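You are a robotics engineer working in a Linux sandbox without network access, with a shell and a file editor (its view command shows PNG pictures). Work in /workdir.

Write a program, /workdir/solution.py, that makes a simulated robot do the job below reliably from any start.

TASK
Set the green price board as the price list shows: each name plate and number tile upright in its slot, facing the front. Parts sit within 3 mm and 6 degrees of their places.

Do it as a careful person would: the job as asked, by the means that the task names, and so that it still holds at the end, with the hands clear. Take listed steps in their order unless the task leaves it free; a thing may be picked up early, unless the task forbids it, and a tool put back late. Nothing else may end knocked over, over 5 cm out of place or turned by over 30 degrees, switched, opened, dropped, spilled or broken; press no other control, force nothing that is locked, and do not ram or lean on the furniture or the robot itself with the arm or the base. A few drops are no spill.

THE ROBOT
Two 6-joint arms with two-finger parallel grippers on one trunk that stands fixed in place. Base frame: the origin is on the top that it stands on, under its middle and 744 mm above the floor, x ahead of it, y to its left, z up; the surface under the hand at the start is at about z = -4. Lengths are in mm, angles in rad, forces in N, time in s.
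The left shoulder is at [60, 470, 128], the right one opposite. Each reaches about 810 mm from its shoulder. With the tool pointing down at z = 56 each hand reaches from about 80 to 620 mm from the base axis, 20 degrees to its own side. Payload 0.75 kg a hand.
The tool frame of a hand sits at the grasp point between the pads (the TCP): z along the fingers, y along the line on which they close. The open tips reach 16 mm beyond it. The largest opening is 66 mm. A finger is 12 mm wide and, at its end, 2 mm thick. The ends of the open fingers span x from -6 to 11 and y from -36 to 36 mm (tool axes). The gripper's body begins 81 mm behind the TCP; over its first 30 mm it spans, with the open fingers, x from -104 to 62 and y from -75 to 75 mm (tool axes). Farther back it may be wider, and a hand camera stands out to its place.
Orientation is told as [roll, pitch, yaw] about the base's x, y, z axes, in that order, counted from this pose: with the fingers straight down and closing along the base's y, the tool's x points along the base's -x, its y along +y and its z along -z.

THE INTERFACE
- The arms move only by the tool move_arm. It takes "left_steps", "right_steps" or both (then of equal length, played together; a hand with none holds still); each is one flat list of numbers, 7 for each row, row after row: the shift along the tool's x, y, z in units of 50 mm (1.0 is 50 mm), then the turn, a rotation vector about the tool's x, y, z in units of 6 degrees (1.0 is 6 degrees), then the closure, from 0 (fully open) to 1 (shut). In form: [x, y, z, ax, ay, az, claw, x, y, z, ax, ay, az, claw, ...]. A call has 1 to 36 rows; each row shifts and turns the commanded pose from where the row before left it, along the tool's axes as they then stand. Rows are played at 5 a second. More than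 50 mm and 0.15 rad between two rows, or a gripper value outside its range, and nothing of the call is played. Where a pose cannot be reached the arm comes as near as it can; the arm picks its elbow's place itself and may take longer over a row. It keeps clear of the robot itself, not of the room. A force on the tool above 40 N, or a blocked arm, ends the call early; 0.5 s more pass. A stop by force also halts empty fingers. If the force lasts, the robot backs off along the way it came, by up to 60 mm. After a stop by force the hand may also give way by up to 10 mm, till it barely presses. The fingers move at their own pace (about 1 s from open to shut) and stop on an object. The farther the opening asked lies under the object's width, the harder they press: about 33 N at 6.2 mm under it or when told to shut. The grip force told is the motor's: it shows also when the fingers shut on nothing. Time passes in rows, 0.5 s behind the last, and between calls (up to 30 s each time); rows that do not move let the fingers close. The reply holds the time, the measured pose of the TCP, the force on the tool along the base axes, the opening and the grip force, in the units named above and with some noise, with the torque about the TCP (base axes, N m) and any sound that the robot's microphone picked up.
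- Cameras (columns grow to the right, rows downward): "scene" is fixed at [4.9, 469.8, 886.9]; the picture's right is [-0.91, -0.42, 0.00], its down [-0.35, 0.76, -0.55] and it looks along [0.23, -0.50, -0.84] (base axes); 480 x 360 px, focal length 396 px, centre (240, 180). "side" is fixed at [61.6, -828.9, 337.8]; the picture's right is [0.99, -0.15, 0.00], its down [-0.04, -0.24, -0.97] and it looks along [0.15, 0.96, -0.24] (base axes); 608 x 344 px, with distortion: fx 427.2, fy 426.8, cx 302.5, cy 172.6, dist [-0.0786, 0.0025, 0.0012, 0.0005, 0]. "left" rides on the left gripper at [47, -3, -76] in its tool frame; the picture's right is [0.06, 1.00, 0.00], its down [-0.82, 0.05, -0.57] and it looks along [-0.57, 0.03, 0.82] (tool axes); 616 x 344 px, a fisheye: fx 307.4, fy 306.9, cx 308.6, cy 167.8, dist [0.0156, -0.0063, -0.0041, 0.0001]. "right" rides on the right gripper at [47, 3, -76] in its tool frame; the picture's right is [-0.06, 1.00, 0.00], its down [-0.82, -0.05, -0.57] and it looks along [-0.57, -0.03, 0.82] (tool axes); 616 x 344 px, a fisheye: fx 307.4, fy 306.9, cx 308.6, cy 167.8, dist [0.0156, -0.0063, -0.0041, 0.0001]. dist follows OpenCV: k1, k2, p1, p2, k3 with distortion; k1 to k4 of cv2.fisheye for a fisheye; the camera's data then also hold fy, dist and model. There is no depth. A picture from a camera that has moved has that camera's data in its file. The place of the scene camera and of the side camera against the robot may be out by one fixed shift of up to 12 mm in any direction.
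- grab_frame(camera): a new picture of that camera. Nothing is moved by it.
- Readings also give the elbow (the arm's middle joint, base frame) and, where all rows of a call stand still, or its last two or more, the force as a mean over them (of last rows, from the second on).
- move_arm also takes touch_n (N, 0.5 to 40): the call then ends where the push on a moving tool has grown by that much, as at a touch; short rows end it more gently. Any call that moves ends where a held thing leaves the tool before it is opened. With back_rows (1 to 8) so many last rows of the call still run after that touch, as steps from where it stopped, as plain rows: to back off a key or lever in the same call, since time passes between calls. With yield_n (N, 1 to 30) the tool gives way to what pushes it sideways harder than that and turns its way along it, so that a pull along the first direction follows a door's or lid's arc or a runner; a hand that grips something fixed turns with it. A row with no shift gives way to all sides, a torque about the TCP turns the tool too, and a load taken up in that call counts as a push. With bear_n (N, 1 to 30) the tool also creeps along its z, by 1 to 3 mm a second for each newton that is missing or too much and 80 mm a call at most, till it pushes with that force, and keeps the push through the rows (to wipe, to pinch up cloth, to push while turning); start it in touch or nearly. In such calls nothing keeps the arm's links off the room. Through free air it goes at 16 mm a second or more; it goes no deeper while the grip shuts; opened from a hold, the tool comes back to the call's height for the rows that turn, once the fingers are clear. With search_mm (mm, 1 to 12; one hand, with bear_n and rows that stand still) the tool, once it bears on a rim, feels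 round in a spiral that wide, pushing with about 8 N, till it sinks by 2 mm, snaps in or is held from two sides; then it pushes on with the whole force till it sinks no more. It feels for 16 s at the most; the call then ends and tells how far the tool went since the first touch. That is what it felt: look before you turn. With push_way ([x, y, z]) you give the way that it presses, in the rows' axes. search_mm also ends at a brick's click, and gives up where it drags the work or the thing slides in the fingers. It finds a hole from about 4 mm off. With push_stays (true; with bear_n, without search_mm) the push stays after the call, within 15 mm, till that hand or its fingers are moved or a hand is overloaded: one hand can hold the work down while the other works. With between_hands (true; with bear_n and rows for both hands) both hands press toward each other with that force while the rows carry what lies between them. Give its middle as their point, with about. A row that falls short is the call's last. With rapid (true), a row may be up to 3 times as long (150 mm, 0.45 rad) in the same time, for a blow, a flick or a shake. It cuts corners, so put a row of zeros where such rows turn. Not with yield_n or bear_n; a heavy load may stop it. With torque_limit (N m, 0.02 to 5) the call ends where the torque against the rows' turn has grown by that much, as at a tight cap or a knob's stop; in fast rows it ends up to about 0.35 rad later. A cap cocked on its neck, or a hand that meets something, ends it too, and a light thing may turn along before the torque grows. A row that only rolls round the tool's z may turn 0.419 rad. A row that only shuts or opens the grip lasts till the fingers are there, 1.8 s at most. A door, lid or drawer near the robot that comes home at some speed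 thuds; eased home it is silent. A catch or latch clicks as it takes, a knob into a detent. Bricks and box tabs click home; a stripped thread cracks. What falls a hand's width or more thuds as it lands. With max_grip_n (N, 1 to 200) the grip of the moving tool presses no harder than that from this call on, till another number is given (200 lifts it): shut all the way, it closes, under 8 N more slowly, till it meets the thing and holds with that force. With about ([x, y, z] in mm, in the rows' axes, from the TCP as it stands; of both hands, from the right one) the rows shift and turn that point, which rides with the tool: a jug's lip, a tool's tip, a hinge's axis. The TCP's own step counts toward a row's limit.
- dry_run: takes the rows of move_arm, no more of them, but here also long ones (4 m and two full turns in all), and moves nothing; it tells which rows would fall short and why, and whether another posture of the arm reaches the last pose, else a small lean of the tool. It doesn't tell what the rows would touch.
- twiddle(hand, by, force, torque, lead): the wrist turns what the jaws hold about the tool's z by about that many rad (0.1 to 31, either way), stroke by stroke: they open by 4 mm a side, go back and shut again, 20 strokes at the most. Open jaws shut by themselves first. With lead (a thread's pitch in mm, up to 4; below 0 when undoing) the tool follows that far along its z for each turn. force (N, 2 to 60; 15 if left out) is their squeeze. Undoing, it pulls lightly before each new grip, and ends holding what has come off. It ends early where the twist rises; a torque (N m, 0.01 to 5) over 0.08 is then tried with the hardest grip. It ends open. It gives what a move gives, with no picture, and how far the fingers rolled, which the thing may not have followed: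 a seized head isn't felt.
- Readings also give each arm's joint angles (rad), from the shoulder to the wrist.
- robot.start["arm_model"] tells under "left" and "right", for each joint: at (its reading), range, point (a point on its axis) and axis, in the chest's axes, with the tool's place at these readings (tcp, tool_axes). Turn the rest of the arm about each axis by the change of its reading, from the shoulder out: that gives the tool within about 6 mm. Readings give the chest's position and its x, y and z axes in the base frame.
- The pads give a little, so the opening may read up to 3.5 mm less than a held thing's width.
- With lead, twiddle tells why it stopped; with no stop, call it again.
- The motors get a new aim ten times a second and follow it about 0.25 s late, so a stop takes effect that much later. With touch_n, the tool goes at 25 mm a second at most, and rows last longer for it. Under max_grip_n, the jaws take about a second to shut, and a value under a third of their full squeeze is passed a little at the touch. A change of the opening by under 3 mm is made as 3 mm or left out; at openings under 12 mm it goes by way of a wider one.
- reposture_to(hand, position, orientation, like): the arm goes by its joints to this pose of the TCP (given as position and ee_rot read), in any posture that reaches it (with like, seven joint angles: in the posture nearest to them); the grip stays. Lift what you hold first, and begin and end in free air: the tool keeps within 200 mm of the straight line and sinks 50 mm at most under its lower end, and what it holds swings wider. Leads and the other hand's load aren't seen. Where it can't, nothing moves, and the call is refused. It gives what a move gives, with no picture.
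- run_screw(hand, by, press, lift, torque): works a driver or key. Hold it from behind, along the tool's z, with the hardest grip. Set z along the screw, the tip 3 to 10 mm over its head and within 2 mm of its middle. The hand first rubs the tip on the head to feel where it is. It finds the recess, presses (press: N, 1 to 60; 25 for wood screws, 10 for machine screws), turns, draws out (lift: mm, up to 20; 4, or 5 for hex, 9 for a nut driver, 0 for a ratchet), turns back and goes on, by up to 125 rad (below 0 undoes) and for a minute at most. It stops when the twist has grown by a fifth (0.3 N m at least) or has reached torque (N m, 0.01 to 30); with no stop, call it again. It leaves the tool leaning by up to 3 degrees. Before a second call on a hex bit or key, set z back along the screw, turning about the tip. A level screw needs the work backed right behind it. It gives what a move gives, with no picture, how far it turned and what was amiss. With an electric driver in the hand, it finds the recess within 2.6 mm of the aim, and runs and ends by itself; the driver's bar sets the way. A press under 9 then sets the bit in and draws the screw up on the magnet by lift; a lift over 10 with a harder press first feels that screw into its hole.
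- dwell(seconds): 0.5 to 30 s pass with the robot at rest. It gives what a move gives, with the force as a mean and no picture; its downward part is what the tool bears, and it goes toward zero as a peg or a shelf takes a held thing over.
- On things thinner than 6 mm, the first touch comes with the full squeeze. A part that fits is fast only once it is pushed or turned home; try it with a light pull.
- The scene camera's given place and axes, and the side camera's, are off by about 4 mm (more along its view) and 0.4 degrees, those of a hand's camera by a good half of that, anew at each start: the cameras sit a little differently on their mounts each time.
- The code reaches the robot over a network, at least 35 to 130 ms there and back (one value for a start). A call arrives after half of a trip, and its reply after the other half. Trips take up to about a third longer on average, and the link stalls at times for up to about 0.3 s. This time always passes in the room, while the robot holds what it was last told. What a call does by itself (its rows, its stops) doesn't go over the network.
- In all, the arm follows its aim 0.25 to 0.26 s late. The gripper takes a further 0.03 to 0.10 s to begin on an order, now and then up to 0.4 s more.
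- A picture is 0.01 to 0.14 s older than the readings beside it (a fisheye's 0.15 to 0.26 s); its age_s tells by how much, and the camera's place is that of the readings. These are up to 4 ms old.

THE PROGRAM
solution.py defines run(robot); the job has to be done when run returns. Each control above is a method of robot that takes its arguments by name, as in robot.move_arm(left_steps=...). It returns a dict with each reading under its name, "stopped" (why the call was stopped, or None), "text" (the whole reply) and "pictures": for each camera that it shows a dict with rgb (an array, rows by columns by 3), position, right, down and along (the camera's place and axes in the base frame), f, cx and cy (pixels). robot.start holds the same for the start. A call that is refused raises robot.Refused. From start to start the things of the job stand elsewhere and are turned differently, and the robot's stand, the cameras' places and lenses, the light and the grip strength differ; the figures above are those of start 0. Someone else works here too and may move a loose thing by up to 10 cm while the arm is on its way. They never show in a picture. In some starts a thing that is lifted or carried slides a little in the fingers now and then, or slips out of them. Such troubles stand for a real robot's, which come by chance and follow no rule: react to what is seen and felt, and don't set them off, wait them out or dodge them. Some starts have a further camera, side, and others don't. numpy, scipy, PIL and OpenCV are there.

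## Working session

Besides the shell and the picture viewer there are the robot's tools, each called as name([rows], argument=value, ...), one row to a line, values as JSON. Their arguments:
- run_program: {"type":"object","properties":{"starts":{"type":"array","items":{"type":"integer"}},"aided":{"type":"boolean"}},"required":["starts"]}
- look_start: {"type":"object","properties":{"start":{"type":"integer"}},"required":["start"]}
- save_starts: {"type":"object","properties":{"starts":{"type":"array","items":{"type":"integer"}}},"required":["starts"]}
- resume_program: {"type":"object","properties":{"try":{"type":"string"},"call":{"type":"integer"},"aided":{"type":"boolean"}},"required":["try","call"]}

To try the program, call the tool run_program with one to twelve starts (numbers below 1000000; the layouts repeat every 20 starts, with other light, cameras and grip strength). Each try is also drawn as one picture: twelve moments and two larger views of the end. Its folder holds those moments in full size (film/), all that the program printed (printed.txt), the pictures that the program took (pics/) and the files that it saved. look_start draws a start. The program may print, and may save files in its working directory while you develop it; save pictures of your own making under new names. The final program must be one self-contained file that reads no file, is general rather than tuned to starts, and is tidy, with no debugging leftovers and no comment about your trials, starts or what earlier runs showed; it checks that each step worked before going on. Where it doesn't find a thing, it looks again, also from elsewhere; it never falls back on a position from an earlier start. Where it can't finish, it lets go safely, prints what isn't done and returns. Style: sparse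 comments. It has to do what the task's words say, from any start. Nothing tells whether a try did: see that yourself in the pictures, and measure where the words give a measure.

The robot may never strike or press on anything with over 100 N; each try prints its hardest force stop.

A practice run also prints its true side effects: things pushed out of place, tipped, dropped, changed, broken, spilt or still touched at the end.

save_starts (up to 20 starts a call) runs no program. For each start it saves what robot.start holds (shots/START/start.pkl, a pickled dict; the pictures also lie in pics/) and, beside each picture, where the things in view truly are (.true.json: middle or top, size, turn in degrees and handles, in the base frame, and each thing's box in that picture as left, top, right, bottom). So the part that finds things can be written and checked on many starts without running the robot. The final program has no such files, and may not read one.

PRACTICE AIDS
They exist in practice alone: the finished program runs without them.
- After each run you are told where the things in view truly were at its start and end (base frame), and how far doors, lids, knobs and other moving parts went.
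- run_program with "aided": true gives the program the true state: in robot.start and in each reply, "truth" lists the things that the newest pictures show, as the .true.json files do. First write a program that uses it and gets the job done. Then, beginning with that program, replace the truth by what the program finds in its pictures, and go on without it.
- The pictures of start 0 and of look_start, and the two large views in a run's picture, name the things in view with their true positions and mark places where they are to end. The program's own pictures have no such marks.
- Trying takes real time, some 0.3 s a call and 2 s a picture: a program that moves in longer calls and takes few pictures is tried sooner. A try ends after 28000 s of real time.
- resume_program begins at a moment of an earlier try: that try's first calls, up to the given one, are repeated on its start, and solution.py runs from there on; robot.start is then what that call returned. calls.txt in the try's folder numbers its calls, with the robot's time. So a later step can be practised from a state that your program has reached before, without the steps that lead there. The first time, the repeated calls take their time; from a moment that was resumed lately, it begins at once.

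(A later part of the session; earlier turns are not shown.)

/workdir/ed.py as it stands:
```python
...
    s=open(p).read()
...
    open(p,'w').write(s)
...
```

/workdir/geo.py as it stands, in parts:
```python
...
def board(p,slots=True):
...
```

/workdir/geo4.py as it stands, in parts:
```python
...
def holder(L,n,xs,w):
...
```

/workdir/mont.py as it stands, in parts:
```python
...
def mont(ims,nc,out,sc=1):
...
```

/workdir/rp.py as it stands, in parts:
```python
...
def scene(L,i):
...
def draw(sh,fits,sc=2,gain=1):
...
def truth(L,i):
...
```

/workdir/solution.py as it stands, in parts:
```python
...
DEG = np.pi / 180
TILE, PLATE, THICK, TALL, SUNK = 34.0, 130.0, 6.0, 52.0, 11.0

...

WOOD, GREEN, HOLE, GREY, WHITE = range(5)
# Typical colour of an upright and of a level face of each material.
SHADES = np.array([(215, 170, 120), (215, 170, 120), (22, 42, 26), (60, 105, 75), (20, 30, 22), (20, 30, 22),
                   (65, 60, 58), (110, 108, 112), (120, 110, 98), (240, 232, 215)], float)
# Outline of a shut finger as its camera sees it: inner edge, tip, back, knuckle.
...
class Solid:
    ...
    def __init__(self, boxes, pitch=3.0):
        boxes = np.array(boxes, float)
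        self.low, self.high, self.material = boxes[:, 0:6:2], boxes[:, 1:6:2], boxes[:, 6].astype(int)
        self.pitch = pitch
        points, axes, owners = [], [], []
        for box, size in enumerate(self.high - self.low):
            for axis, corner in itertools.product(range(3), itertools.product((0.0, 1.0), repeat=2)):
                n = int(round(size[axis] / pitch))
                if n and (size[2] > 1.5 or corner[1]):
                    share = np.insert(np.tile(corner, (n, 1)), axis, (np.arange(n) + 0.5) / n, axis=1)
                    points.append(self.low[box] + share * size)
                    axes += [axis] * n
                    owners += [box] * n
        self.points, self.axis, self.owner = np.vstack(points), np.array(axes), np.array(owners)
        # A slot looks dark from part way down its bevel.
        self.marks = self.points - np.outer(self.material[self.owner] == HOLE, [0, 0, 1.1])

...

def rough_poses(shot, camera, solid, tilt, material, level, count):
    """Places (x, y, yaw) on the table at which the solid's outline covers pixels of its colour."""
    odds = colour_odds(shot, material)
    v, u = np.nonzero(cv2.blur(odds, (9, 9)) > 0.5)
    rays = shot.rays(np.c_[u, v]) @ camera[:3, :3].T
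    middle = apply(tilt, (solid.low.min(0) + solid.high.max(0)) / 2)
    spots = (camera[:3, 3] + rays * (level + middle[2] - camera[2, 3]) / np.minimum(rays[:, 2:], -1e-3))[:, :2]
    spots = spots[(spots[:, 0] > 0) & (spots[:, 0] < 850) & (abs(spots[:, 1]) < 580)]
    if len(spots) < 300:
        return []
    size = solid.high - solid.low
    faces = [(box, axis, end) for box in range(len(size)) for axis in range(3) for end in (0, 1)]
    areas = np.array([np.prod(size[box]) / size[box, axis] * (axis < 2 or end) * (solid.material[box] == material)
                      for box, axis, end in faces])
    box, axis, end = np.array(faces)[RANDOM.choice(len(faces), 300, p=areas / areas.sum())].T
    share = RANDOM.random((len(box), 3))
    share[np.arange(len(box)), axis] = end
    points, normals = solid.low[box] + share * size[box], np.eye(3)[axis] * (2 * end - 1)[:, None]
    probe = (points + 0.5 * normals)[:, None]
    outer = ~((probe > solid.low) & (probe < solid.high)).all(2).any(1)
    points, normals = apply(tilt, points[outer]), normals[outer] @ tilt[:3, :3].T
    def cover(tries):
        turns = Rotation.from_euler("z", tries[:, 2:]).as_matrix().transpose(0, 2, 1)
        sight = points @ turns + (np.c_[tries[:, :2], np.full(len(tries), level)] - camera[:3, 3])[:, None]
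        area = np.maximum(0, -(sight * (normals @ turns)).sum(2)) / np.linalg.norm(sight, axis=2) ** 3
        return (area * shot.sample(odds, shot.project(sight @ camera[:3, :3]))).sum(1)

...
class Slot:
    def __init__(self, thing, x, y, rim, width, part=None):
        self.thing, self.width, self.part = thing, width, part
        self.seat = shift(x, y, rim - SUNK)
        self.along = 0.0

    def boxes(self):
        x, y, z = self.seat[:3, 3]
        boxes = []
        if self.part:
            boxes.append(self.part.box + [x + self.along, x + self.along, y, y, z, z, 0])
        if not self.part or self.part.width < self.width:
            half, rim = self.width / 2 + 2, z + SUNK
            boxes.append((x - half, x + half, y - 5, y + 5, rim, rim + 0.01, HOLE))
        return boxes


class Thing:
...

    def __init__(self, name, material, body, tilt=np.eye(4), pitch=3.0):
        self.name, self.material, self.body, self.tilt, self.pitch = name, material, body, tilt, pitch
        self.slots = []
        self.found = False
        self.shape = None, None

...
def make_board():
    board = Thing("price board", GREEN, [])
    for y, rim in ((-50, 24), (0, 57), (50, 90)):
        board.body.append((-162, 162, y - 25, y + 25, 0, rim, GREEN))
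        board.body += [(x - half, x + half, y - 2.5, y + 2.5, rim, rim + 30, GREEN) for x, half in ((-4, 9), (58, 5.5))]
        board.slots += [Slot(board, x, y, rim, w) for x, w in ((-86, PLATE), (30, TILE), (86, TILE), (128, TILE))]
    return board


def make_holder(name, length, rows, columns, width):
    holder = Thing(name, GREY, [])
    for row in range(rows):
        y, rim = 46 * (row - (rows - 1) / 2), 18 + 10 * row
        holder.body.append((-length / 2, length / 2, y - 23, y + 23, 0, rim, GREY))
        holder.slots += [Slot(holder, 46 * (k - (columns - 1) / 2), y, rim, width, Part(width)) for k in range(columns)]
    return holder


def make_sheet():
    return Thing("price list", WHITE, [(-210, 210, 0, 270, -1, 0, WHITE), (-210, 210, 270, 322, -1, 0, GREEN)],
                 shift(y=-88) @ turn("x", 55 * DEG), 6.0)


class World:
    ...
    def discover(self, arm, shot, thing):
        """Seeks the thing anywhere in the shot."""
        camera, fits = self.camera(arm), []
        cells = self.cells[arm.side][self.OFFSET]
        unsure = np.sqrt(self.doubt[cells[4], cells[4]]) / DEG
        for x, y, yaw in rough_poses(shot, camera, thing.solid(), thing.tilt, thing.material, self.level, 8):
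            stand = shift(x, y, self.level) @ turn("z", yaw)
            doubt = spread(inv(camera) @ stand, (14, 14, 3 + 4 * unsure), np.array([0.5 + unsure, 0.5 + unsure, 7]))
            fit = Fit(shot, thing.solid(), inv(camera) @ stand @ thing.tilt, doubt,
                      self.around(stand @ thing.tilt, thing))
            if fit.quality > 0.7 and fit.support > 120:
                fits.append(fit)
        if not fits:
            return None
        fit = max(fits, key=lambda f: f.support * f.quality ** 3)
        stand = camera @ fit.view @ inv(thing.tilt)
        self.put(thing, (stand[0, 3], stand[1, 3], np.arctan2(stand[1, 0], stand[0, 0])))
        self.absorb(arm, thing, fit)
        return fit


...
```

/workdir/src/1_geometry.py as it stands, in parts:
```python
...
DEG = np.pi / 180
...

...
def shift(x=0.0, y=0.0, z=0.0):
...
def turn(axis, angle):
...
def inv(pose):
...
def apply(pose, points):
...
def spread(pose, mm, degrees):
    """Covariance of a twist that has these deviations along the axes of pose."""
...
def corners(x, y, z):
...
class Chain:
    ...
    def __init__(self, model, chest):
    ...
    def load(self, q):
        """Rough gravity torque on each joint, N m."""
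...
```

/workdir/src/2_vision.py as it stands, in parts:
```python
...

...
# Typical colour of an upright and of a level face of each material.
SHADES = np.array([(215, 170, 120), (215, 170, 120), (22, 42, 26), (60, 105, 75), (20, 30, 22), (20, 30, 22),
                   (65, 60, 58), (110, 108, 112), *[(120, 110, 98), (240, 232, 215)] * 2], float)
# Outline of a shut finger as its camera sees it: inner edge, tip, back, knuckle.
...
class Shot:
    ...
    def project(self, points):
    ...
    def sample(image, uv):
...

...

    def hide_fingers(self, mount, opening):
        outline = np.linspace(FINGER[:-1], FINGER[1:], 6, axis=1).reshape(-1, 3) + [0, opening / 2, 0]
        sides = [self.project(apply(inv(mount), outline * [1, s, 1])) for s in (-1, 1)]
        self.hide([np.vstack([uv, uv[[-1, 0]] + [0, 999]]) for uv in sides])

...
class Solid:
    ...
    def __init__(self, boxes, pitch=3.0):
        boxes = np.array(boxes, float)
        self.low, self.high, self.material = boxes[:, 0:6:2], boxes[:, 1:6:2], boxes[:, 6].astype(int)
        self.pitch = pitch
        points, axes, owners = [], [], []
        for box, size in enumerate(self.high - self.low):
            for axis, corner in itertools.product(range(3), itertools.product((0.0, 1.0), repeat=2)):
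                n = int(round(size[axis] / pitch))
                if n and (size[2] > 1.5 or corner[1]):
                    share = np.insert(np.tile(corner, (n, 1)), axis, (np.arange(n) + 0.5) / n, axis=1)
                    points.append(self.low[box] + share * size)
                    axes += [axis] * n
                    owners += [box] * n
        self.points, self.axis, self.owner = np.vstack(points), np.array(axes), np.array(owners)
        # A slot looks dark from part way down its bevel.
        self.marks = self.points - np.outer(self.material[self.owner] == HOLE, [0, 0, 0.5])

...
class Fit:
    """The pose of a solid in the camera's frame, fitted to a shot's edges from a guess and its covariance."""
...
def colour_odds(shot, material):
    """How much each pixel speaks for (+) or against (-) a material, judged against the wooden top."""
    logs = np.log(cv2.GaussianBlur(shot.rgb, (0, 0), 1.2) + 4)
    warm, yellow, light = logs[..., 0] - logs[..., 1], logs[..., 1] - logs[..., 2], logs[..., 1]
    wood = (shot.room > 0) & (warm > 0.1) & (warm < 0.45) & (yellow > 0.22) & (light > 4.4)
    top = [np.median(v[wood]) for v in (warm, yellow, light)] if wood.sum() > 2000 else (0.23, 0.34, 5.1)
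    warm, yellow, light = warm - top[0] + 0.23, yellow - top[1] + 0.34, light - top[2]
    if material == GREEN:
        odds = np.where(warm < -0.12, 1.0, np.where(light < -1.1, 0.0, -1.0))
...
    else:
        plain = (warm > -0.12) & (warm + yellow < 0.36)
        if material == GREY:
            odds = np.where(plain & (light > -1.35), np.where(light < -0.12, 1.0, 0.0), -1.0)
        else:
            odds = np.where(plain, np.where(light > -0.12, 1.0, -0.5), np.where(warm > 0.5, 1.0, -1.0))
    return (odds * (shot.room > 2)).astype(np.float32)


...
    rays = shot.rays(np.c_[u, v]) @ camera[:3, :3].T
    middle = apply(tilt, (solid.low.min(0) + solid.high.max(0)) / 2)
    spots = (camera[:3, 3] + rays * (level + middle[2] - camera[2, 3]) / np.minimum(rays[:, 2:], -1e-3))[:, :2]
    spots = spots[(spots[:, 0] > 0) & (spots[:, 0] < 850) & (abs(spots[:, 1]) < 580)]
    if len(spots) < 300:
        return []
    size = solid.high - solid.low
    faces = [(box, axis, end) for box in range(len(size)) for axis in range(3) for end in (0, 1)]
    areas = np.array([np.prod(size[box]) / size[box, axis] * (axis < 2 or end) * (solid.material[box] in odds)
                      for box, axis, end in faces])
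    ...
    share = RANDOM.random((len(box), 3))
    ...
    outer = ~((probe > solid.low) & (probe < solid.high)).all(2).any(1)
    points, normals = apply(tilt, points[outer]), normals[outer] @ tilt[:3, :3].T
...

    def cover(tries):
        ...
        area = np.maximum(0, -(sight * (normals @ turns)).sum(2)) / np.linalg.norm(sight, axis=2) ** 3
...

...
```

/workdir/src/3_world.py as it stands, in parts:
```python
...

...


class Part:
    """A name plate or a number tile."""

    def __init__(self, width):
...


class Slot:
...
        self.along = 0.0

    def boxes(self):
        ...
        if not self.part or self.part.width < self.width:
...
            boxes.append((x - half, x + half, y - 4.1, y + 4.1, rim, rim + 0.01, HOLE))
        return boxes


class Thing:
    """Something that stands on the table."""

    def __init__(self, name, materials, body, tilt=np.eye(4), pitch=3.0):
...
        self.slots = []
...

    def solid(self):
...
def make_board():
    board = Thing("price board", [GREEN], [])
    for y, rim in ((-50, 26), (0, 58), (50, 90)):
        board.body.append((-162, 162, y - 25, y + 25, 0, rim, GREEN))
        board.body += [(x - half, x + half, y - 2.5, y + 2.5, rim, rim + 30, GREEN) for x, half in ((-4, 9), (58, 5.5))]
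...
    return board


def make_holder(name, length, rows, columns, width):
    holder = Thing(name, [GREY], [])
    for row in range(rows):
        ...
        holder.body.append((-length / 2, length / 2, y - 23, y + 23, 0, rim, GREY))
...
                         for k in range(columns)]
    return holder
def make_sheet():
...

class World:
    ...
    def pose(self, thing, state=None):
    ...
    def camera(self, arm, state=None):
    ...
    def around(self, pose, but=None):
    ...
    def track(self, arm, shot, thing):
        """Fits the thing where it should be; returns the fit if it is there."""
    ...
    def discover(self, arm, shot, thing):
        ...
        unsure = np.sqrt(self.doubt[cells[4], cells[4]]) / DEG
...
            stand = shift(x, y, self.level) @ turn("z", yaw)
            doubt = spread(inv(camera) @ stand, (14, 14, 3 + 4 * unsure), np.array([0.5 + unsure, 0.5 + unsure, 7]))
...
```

```bash
cd /workdir
git init -q 2>/dev/null; mv src/5_task.py src/6_task.py; python3 - <<'E'
def sub(p,*pairs):
    s=open(p).read()
    for a,b in pairs:
        assert s.count(a)==1,(p,a,s.count(a));s=s.replace(a,b)
    open(p,'w').write(s)
open('/workdir/ed.py','w').write('''def sub(p,*pairs):
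    s=open(p).read()
    for a,b in pairs:
        assert s.count(a)==1,(p,a,s.count(a));s=s.replace(a,b)
    open(p,'w').write(s)
def cut(p,a,b,new):
    s=open(p).read();i=s.index(a);j=s.index(b,i+1) if b else len(s);open(p,'w').write(s[:i]+new+s[j:])
''')
from ed import *
p='src/2_vision.py'
sub(p,("WOOD, GREEN, HOLE, GREY, WHITE = range(5)","WOOD, GREEN, HOLE, GREY, WHITE, PRINT = range(6)"),
("(120, 110, 98), (240, 232, 215)], float)","*[(120, 110, 98), (240, 232, 215)] * 2], float)"),
("[0, 0, 1.1])","[0, 0, 0.5])"),
('''light < -1.1, 0.0, -1.0))
''','''light < -1.1, 0.0, -1.0))
    elif material == PRINT:
        odds = np.clip(16 * cv2.GaussianBlur((warm > 0.6).astype(np.float32), (0, 0), 4) - 1.5, -1.5, 3)
'''),
('''def rough_poses(shot, camera, solid, tilt, material, level, count):
    """Places (x, y, yaw) on the table at which the solid's outline covers pixels of its colour."""
    odds = colour_odds(shot, material)
    v, u = np.nonzero(cv2.blur(odds, (9, 9)) > 0.5)''','''def rough_poses(shot, free, camera, solid, tilt, materials, level, count):
    """Places (x, y, yaw) on the table at which the solid covers free pixels of its own colours."""
    odds = {material: colour_odds(shot, material) * free for material in materials}
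    v, u = np.nonzero(cv2.blur(odds[materials[0]], (9, 9)) > 0.5)'''),
("(solid.material[box] == material)","(solid.material[box] in odds)"),
('''normals[outer] @ tilt[:3, :3].T
''','''normals[outer] @ tilt[:3, :3].T
    kinds = solid.material[box[outer]]
'''),
('''        return (area * shot.sample(odds, shot.project(sight @ camera[:3, :3]))).sum(1)''','''        uv = shot.project(sight @ camera[:3, :3])
        return sum((area * shot.sample(odds[material], uv)) @ (kinds == material) for material in odds)'''),
('''    def hide_fingers(''','''    def hull(self, view, box):
        """The polygon that a box (x0, x1, y0, y1, z0, z1) covers."""
        points = corners(*(np.linspace(box[k], box[k + 1], 5) for k in (0, 2, 4)))
        return cv2.convexHull(np.round(self.project(apply(view, points))).astype(np.int32))[:, 0]

    def hide_fingers('''))
p='src/3_world.py'
sub(p,('''    def __init__(self, thing, x, y, rim, width, part=None):
        self.thing, self.width, self.part = thing, width, part
        self.seat = shift(x, y, rim - SUNK)''','''    def __init__(self, thing, x, y, rim, depth, width, part=None):
        self.thing, self.depth, self.width, self.part = thing, depth, width, part
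        self.seat = shift(x, y, rim - depth)'''),
("half, rim = self.width / 2 + 2, z + SUNK","half, rim = self.width / 2 + 1, z + self.depth"),("y - 5, y + 5, rim","y - 4.1, y + 4.1, rim"),
('''name, material, body, tilt=np.eye(4), pitch=3.0):
        self.name, self.material, self.body, self.tilt, self.pitch = name, material, body, tilt, pitch''','''name, materials, body, tilt=np.eye(4), pitch=3.0):
        self.name, self.materials, self.body, self.tilt, self.pitch = name, materials, body, tilt, pitch'''),
('"price board", GREEN','"price board", [GREEN]'),("((-50, 24), (0, 57), (50, 90))","((-50, 26), (0, 58), (50, 90))"),
("        board.slots += [Slot(board, x, y, rim, w) for x, w in ((-86, PLATE), (30, TILE), (86, TILE), (128, TILE))]","        board.slots += [Slot(board, x, y, rim, 14, PLATE if x < 0 else TILE) for x in (-86, 30, 86, 128)]"),
("Thing(name, GREY, [])","Thing(name, [GREY], [])"),
("        holder.slots += [Slot(holder, 46 * (k - (columns - 1) / 2), y, rim, width, Part(width)) for k in range(columns)]","        holder.slots += [Slot(holder, 46 * (k - (columns - 1) / 2), y, rim, 11, width, Part(width))\n                         for k in range(columns)]"),
('''    return Thing("price list", WHITE, [(-210, 210, 0, 270, -1, 0, WHITE), (-210, 210, 270, 322, -1, 0, GREEN)],
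                 shift(y=-88) @ turn("x", 55 * DEG), 6.0)''','''    body = [(-210, 210, 0, 270, -1, 0, WHITE), (-210, 210, 270, 322, -1, 0, GREEN)]
    body += [(45, 185, y - 21, y + 21, -0.5, 0.6, PRINT) for y in LINES]
    return Thing("price list", [WHITE, GREEN, PRINT], body, shift(y=-88) @ turn("x", 55 * DEG), 6.0)'''),
("class Part:","LINES = (44, 127, 213)\n\n\nclass Part:"),
('''        for x, y, yaw in rough_poses(shot, camera, thing.solid(), thing.tilt, thing.material, self.level, 8):
''','''        free = np.ones(shot.mask.shape, np.float32)
        for other in self.things:
            if other.found and other not in (thing, self.sheet):
                for box in other.body:
                    cv2.fillPoly(free, [shot.hull(inv(camera) @ self.pose(other), box)], 0)
        count = 1 if thing is self.sheet else 8
        for x, y, yaw in rough_poses(shot, free, camera, thing.solid(), thing.tilt, thing.materials, self.level, count):
'''))
sub('src/1_geometry.py',("TILE, PLATE, THICK, TALL, SUNK = 34.0, 130.0, 6.0, 52.0, 11.0","TILE, PLATE, THICK, TALL = 34.0, 130.0, 6.0, 52.0"))
E
python3 build.py; python3 - <<'E'
from rp import *
L=load('007_start0');ims=[]
for i in (14,17,20,23,26,29):
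    w,a,sh=scene(L,i)
    for t in w.things[:3]:
        (w.track if t.found else w.discover)(a,sh,t)
    cam=w.camera(a);t=w.sheet
    free = np.ones(sh.mask.shape, np.float32)
    for o in w.things[:3]:
        if o.found:
            for box in o.body: cv2.fillPoly(free, [sh.hull(inv(cam) @ w.pose(o), box)], 0)
    r=rough_poses(sh,free,cam,t.solid(),t.tilt,t.materials,w.level,3)
    stand=shift(*r[0][:2],w.level)@turn('z',r[0][2])
    f=Fit(sh,t.solid(),inv(cam)@stand@t.tilt,spread(inv(cam)@stand,(14,14,5),np.array([1,1,7])),w.around(stand@t.tilt,t))
    print(r[0]*[1,1,1/DEG],f.quality,f.support);ims.append(draw(sh,[f],1.5))
mont(ims,2,'v/m.png')
E
```

```text
[512.95 146.83 -51.69] 0.0 0.0
[  53.32 -538.4   128.64] 0.09116818635648918 1.9750435526852936
[501.99  55.21 -90.99] 0.09178108368875157 14.418183757554168
[517.5   72.82 -96.4 ] 0.5896849995606439 24.856915814922296
[500.45  64.91 -91.26] 0.5050134417574466 194.44358451342168
[503.08  71.87 -90.87] 0.7291087879742434 191.92451768629962
```

View /workdir/v/m.png

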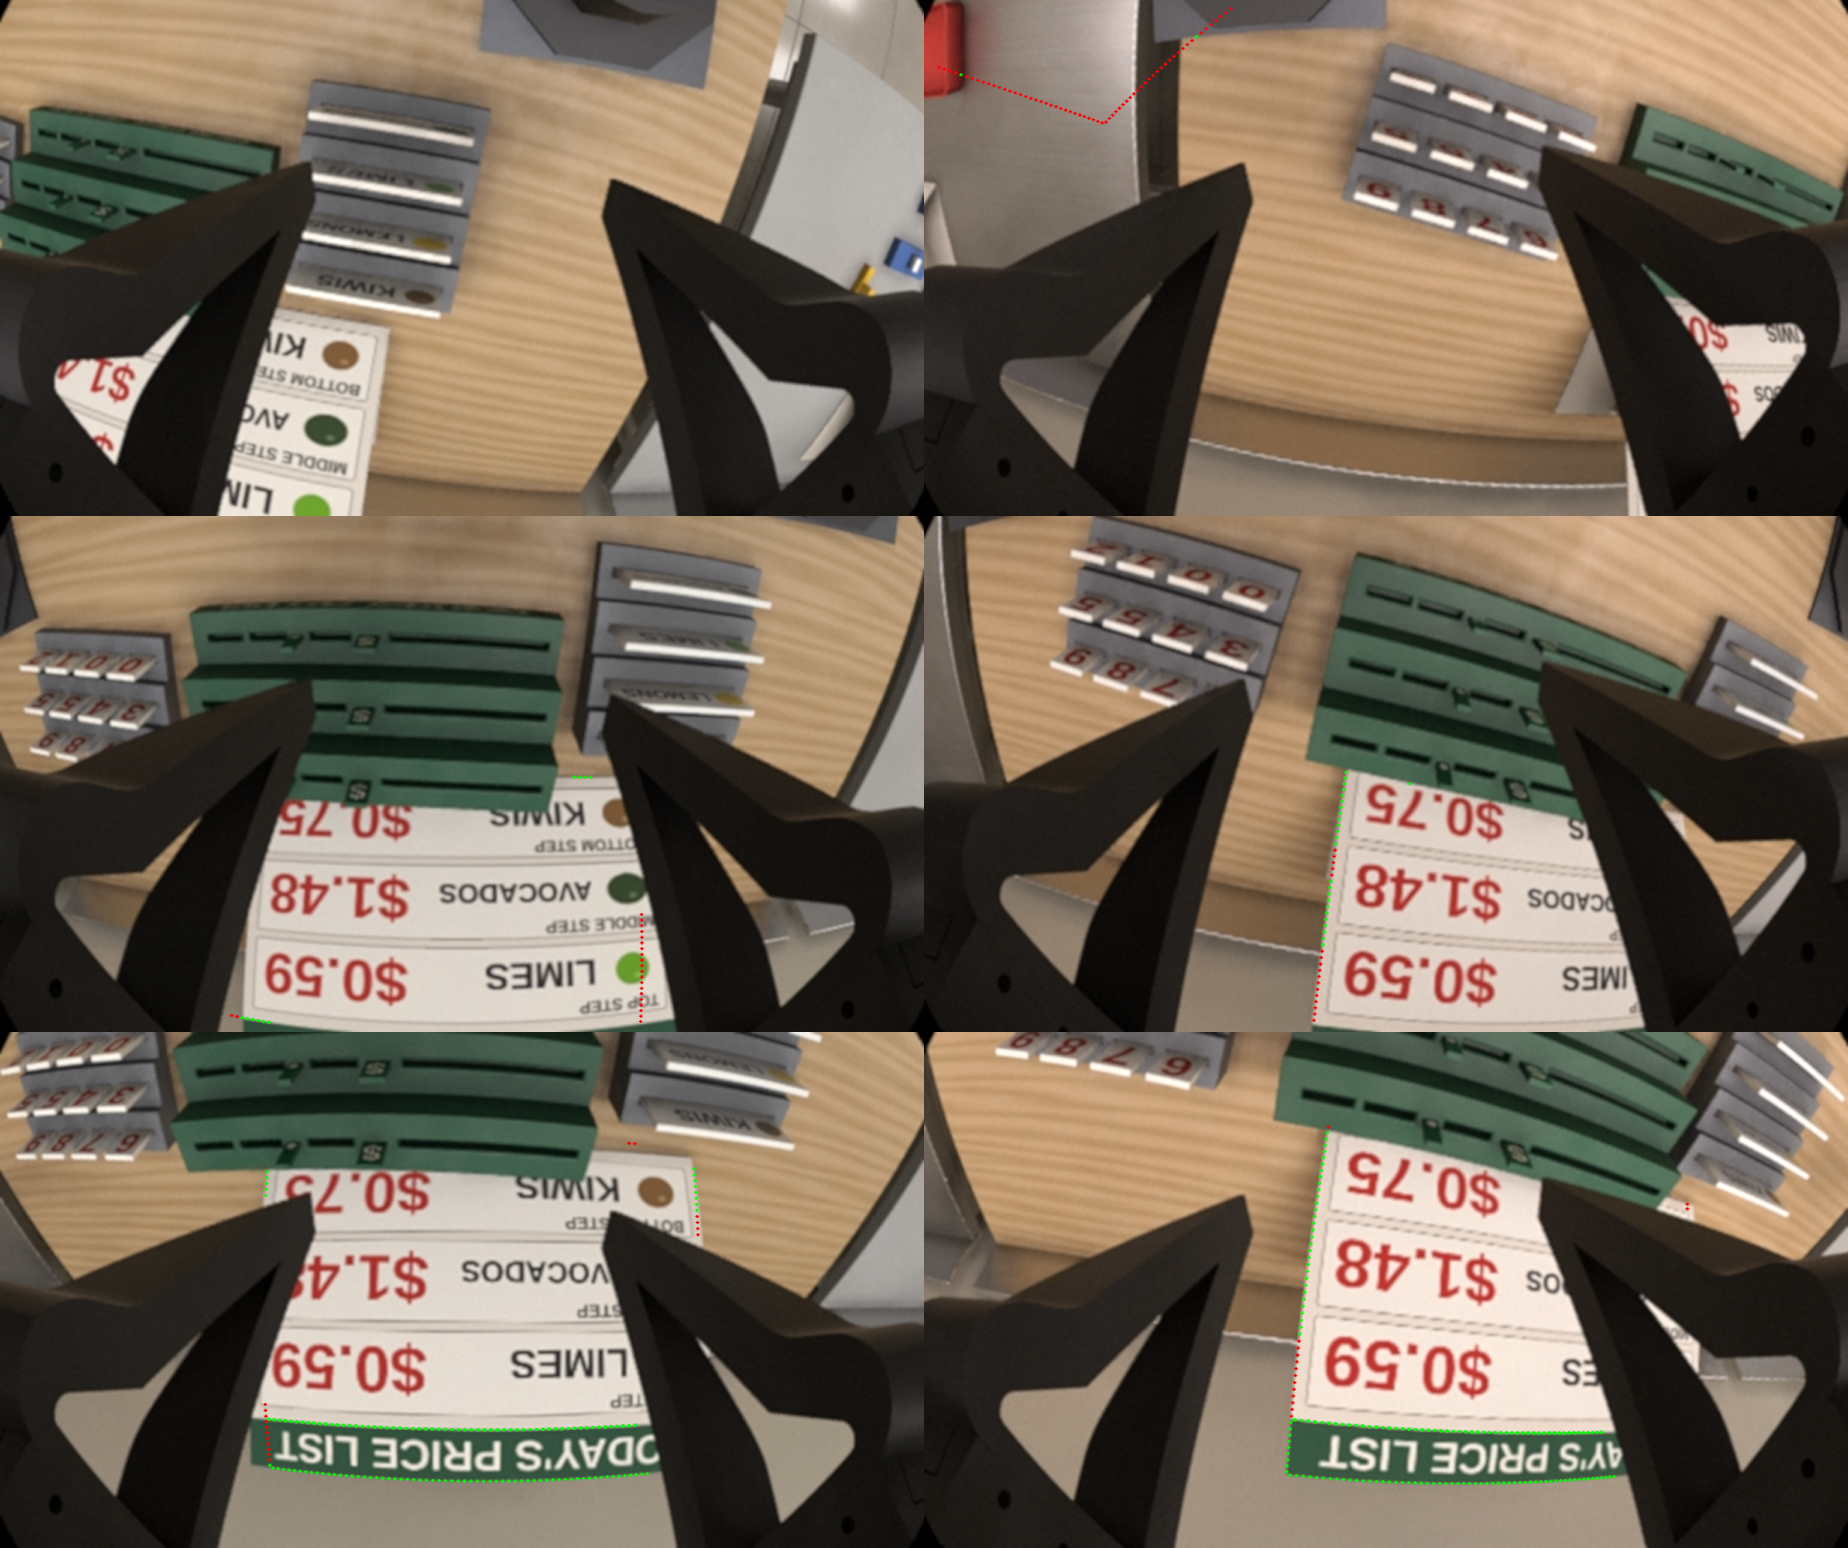

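```bash
cd /workdir && python3 - <<'E'
from rp import *
L=load('007_start0');ims=[]
for i in (20,23,26,29):
    w,a,sh=scene(L,i)
    for t in w.things[:3]: w.track(a,sh,t)
    view=inv(w.camera(a))@shift(523.5,78,w.level)@turn('z',-96*DEG)@w.sheet.tilt
    x,y=np.meshgrid(np.arange(-230,230,.5),np.arange(340,-20,-.5));im=sh.sample(sh.rgb,sh.project(apply(view,np.dstack([x,y,0*x]))))[...,::-1].astype(np.uint8).copy()
    for g in range(-200,231,50): cv2.line(im,((g+230)*2,0),((g+230)*2,720),(255,128,0),1);cv2.putText(im,str(g),((g+230)*2,12),0,.4,(0,0,0))
    for g in range(0,340,50): cv2.line(im,(0,(340-g)*2),(920,(340-g)*2),(255,128,0),1);cv2.putText(im,str(g),(0,(340-g)*2),0,.4,(255,255,255))
    ims.append(im)
mont(ims,2,'v/m.png')
E
```

```text
(no output)
```

View /workdir/v/m.png

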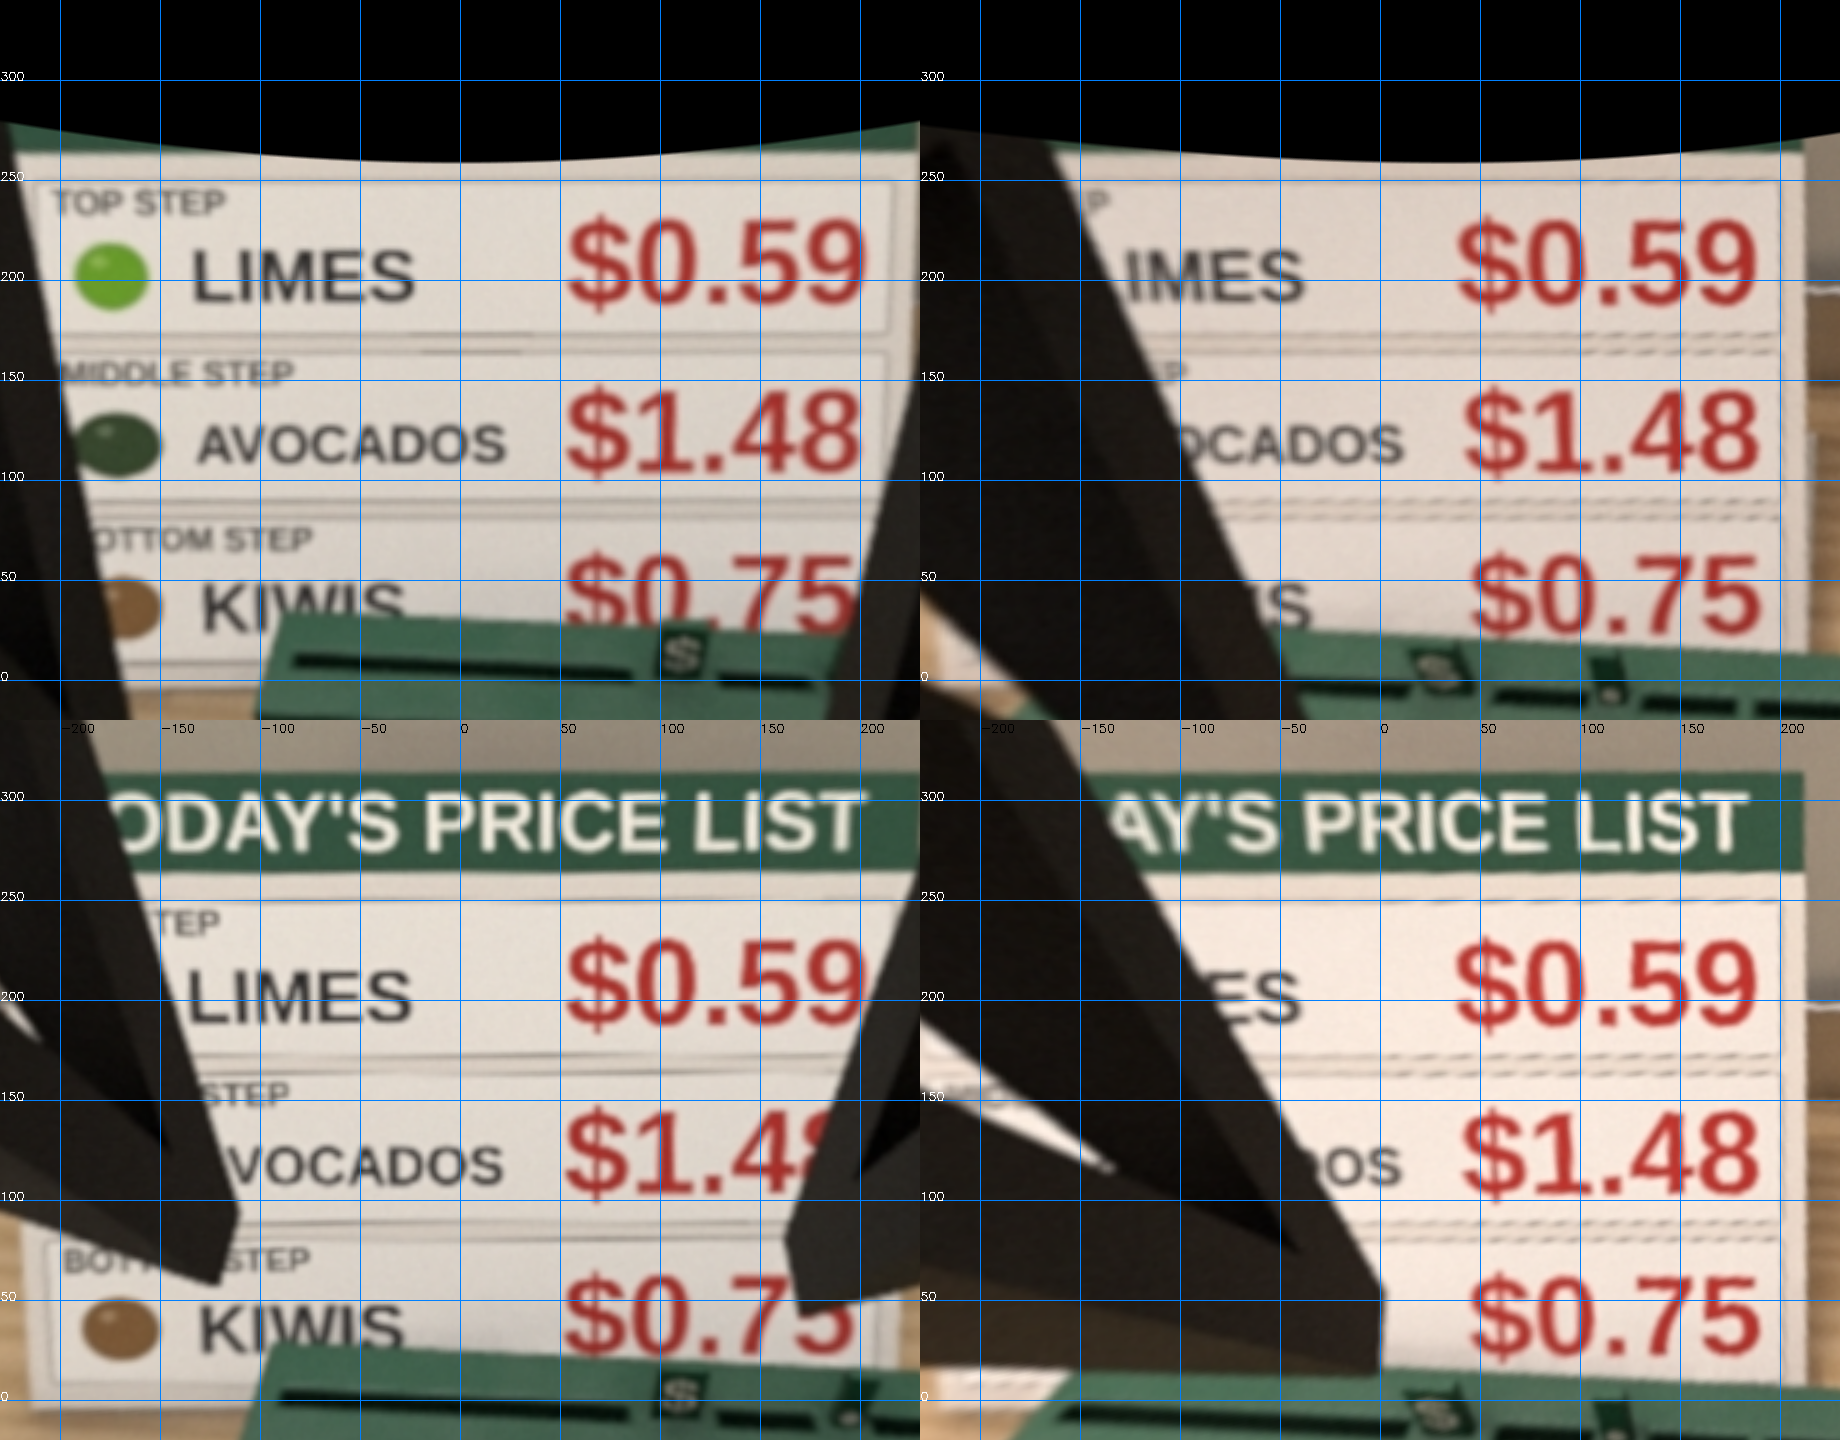

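```bash
cd /workdir && python3 - <<'E'
from rp import *
from scipy.optimize import minimize
L=load('007_start0');V=[];print(truth(L,0)['price list'])
for i in (20,23,26,29):
    w,a,sh=scene(L,i)
    for t in w.things[:3]: w.track(a,sh,t)
    V.append((sh,inv(w.camera(a))@w.pose(w.board)@inv(shift(312,19)@turn('z',-99*DEG))@shift(525,81)))
x,y=np.meshgrid(np.arange(-230,230,.5),np.arange(340,-20,-.5));G=np.dstack([x,y,0*x])
def rect(p,G,f=lambda s:s.rgb): return [sh.sample(f(sh),sh.project(apply(v@turn('z',p[0]*DEG)@shift(y=p[1])@turn('x',p[2]*DEG),G))) for sh,v in V]
def cost(p,s):
    I=rect(p,G[::4,::4],lambda sh:sh.rgb[...,1]);M=[(m>4)&(y[::4,::4]>40)&(abs(x[::4,::4])<205)&(y[::4,::4]<295) for m in rect(p,G[::4,::4],lambda s:s.room)];I=[cv2.GaussianBlur(i,(0,0),s) for i in I]
    return -sum(np.corrcoef(I[a][M[a]&M[b]],I[b][M[a]&M[b]])[0,1] for a,b in itertools.combinations(range(4),2))/6
p=np.array([-96,-88,60.])
for s in(2,.5): r=minimize(cost,p,(s,),method='Nelder-Mead',options=dict(xatol=.02,fatol=1e-5));p=r.x;print(p,r.fun)
ims=[]
for im in rect(p,G):
    im=im[...,::-1].astype(np.uint8).copy()
    for g in range(-200,231,50): cv2.line(im,((g+230)*2,0),((g+230)*2,720),(255,128,0),1);cv2.putText(im,str(g),((g+230)*2,12),0,.4,(0,0,0))
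    for g in range(0,340,50): cv2.line(im,(0,(340-g)*2),(920,(340-g)*2),(255,128,0),1);cv2.putText(im,str(g),(0,(340-g)*2),0,.4,(255,255,255))
    ims.append(im)
mont(ims,2,'v/m.png')
for k,m in((3,lambda im:im[...,0]>1.6*im[...,1]+5),(0,lambda im:im[...,2]<110)):
    n,_,st,_=cv2.connectedComponentsWithStats(m(rect(p,G)[k]).astype(np.uint8))
    print([(s[0]/2-230,(s[0]+s[2])/2-230,340-(s[1]+s[3])/2,340-s[1]/2) for s in st[1:].tolist() if 1400<s[4]<9000])
E
```

```text
{'name': 'price list', 'centre': [525.0, 81.0, 129.0], 'size': [420.0, 193.0, 265.0], 'yaw': -96.0, 'tilt': 0, 'foot_top_z': [-4.0, 261.0]}
[-95.99 -97.86  60.58] -0.9882014139166307
[-95.78 -98.96  60.43] -0.9877065343649253
[(51.0, 78.5, 191.5, 233.0), (83.0, 109.0, 193.0, 231.5), (131.0, 157.5, 193.0, 231.5), (162.0, 188.5, 193.0, 232.0), (51.0, 78.5, 111.5, 152.5), (161.5, 189.0, 113.0, 152.5), (129.5, 158.5, 114.0, 152.0), (85.0, 109.5, 113.5, 151.0), (51.5, 79.0, 32.5, 73.0), (83.5, 109.0, 33.5, 72.0), (163.5, 189.0, 33.5, 72.0)]
[(51.0, 78.5, 191.0, 232.5), (83.0, 108.5, 193.0, 231.5), (162.0, 188.0, 193.0, 232.0), (131.0, 157.0, 193.0, 231.0), (-181.0, -148.0, 190.5, 220.5), (51.0, 79.0, 111.0, 153.0), (161.5, 188.5, 113.0, 151.5), (84.5, 109.5, 113.0, 151.0), (129.5, 158.5, 113.5, 151.0)]
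```

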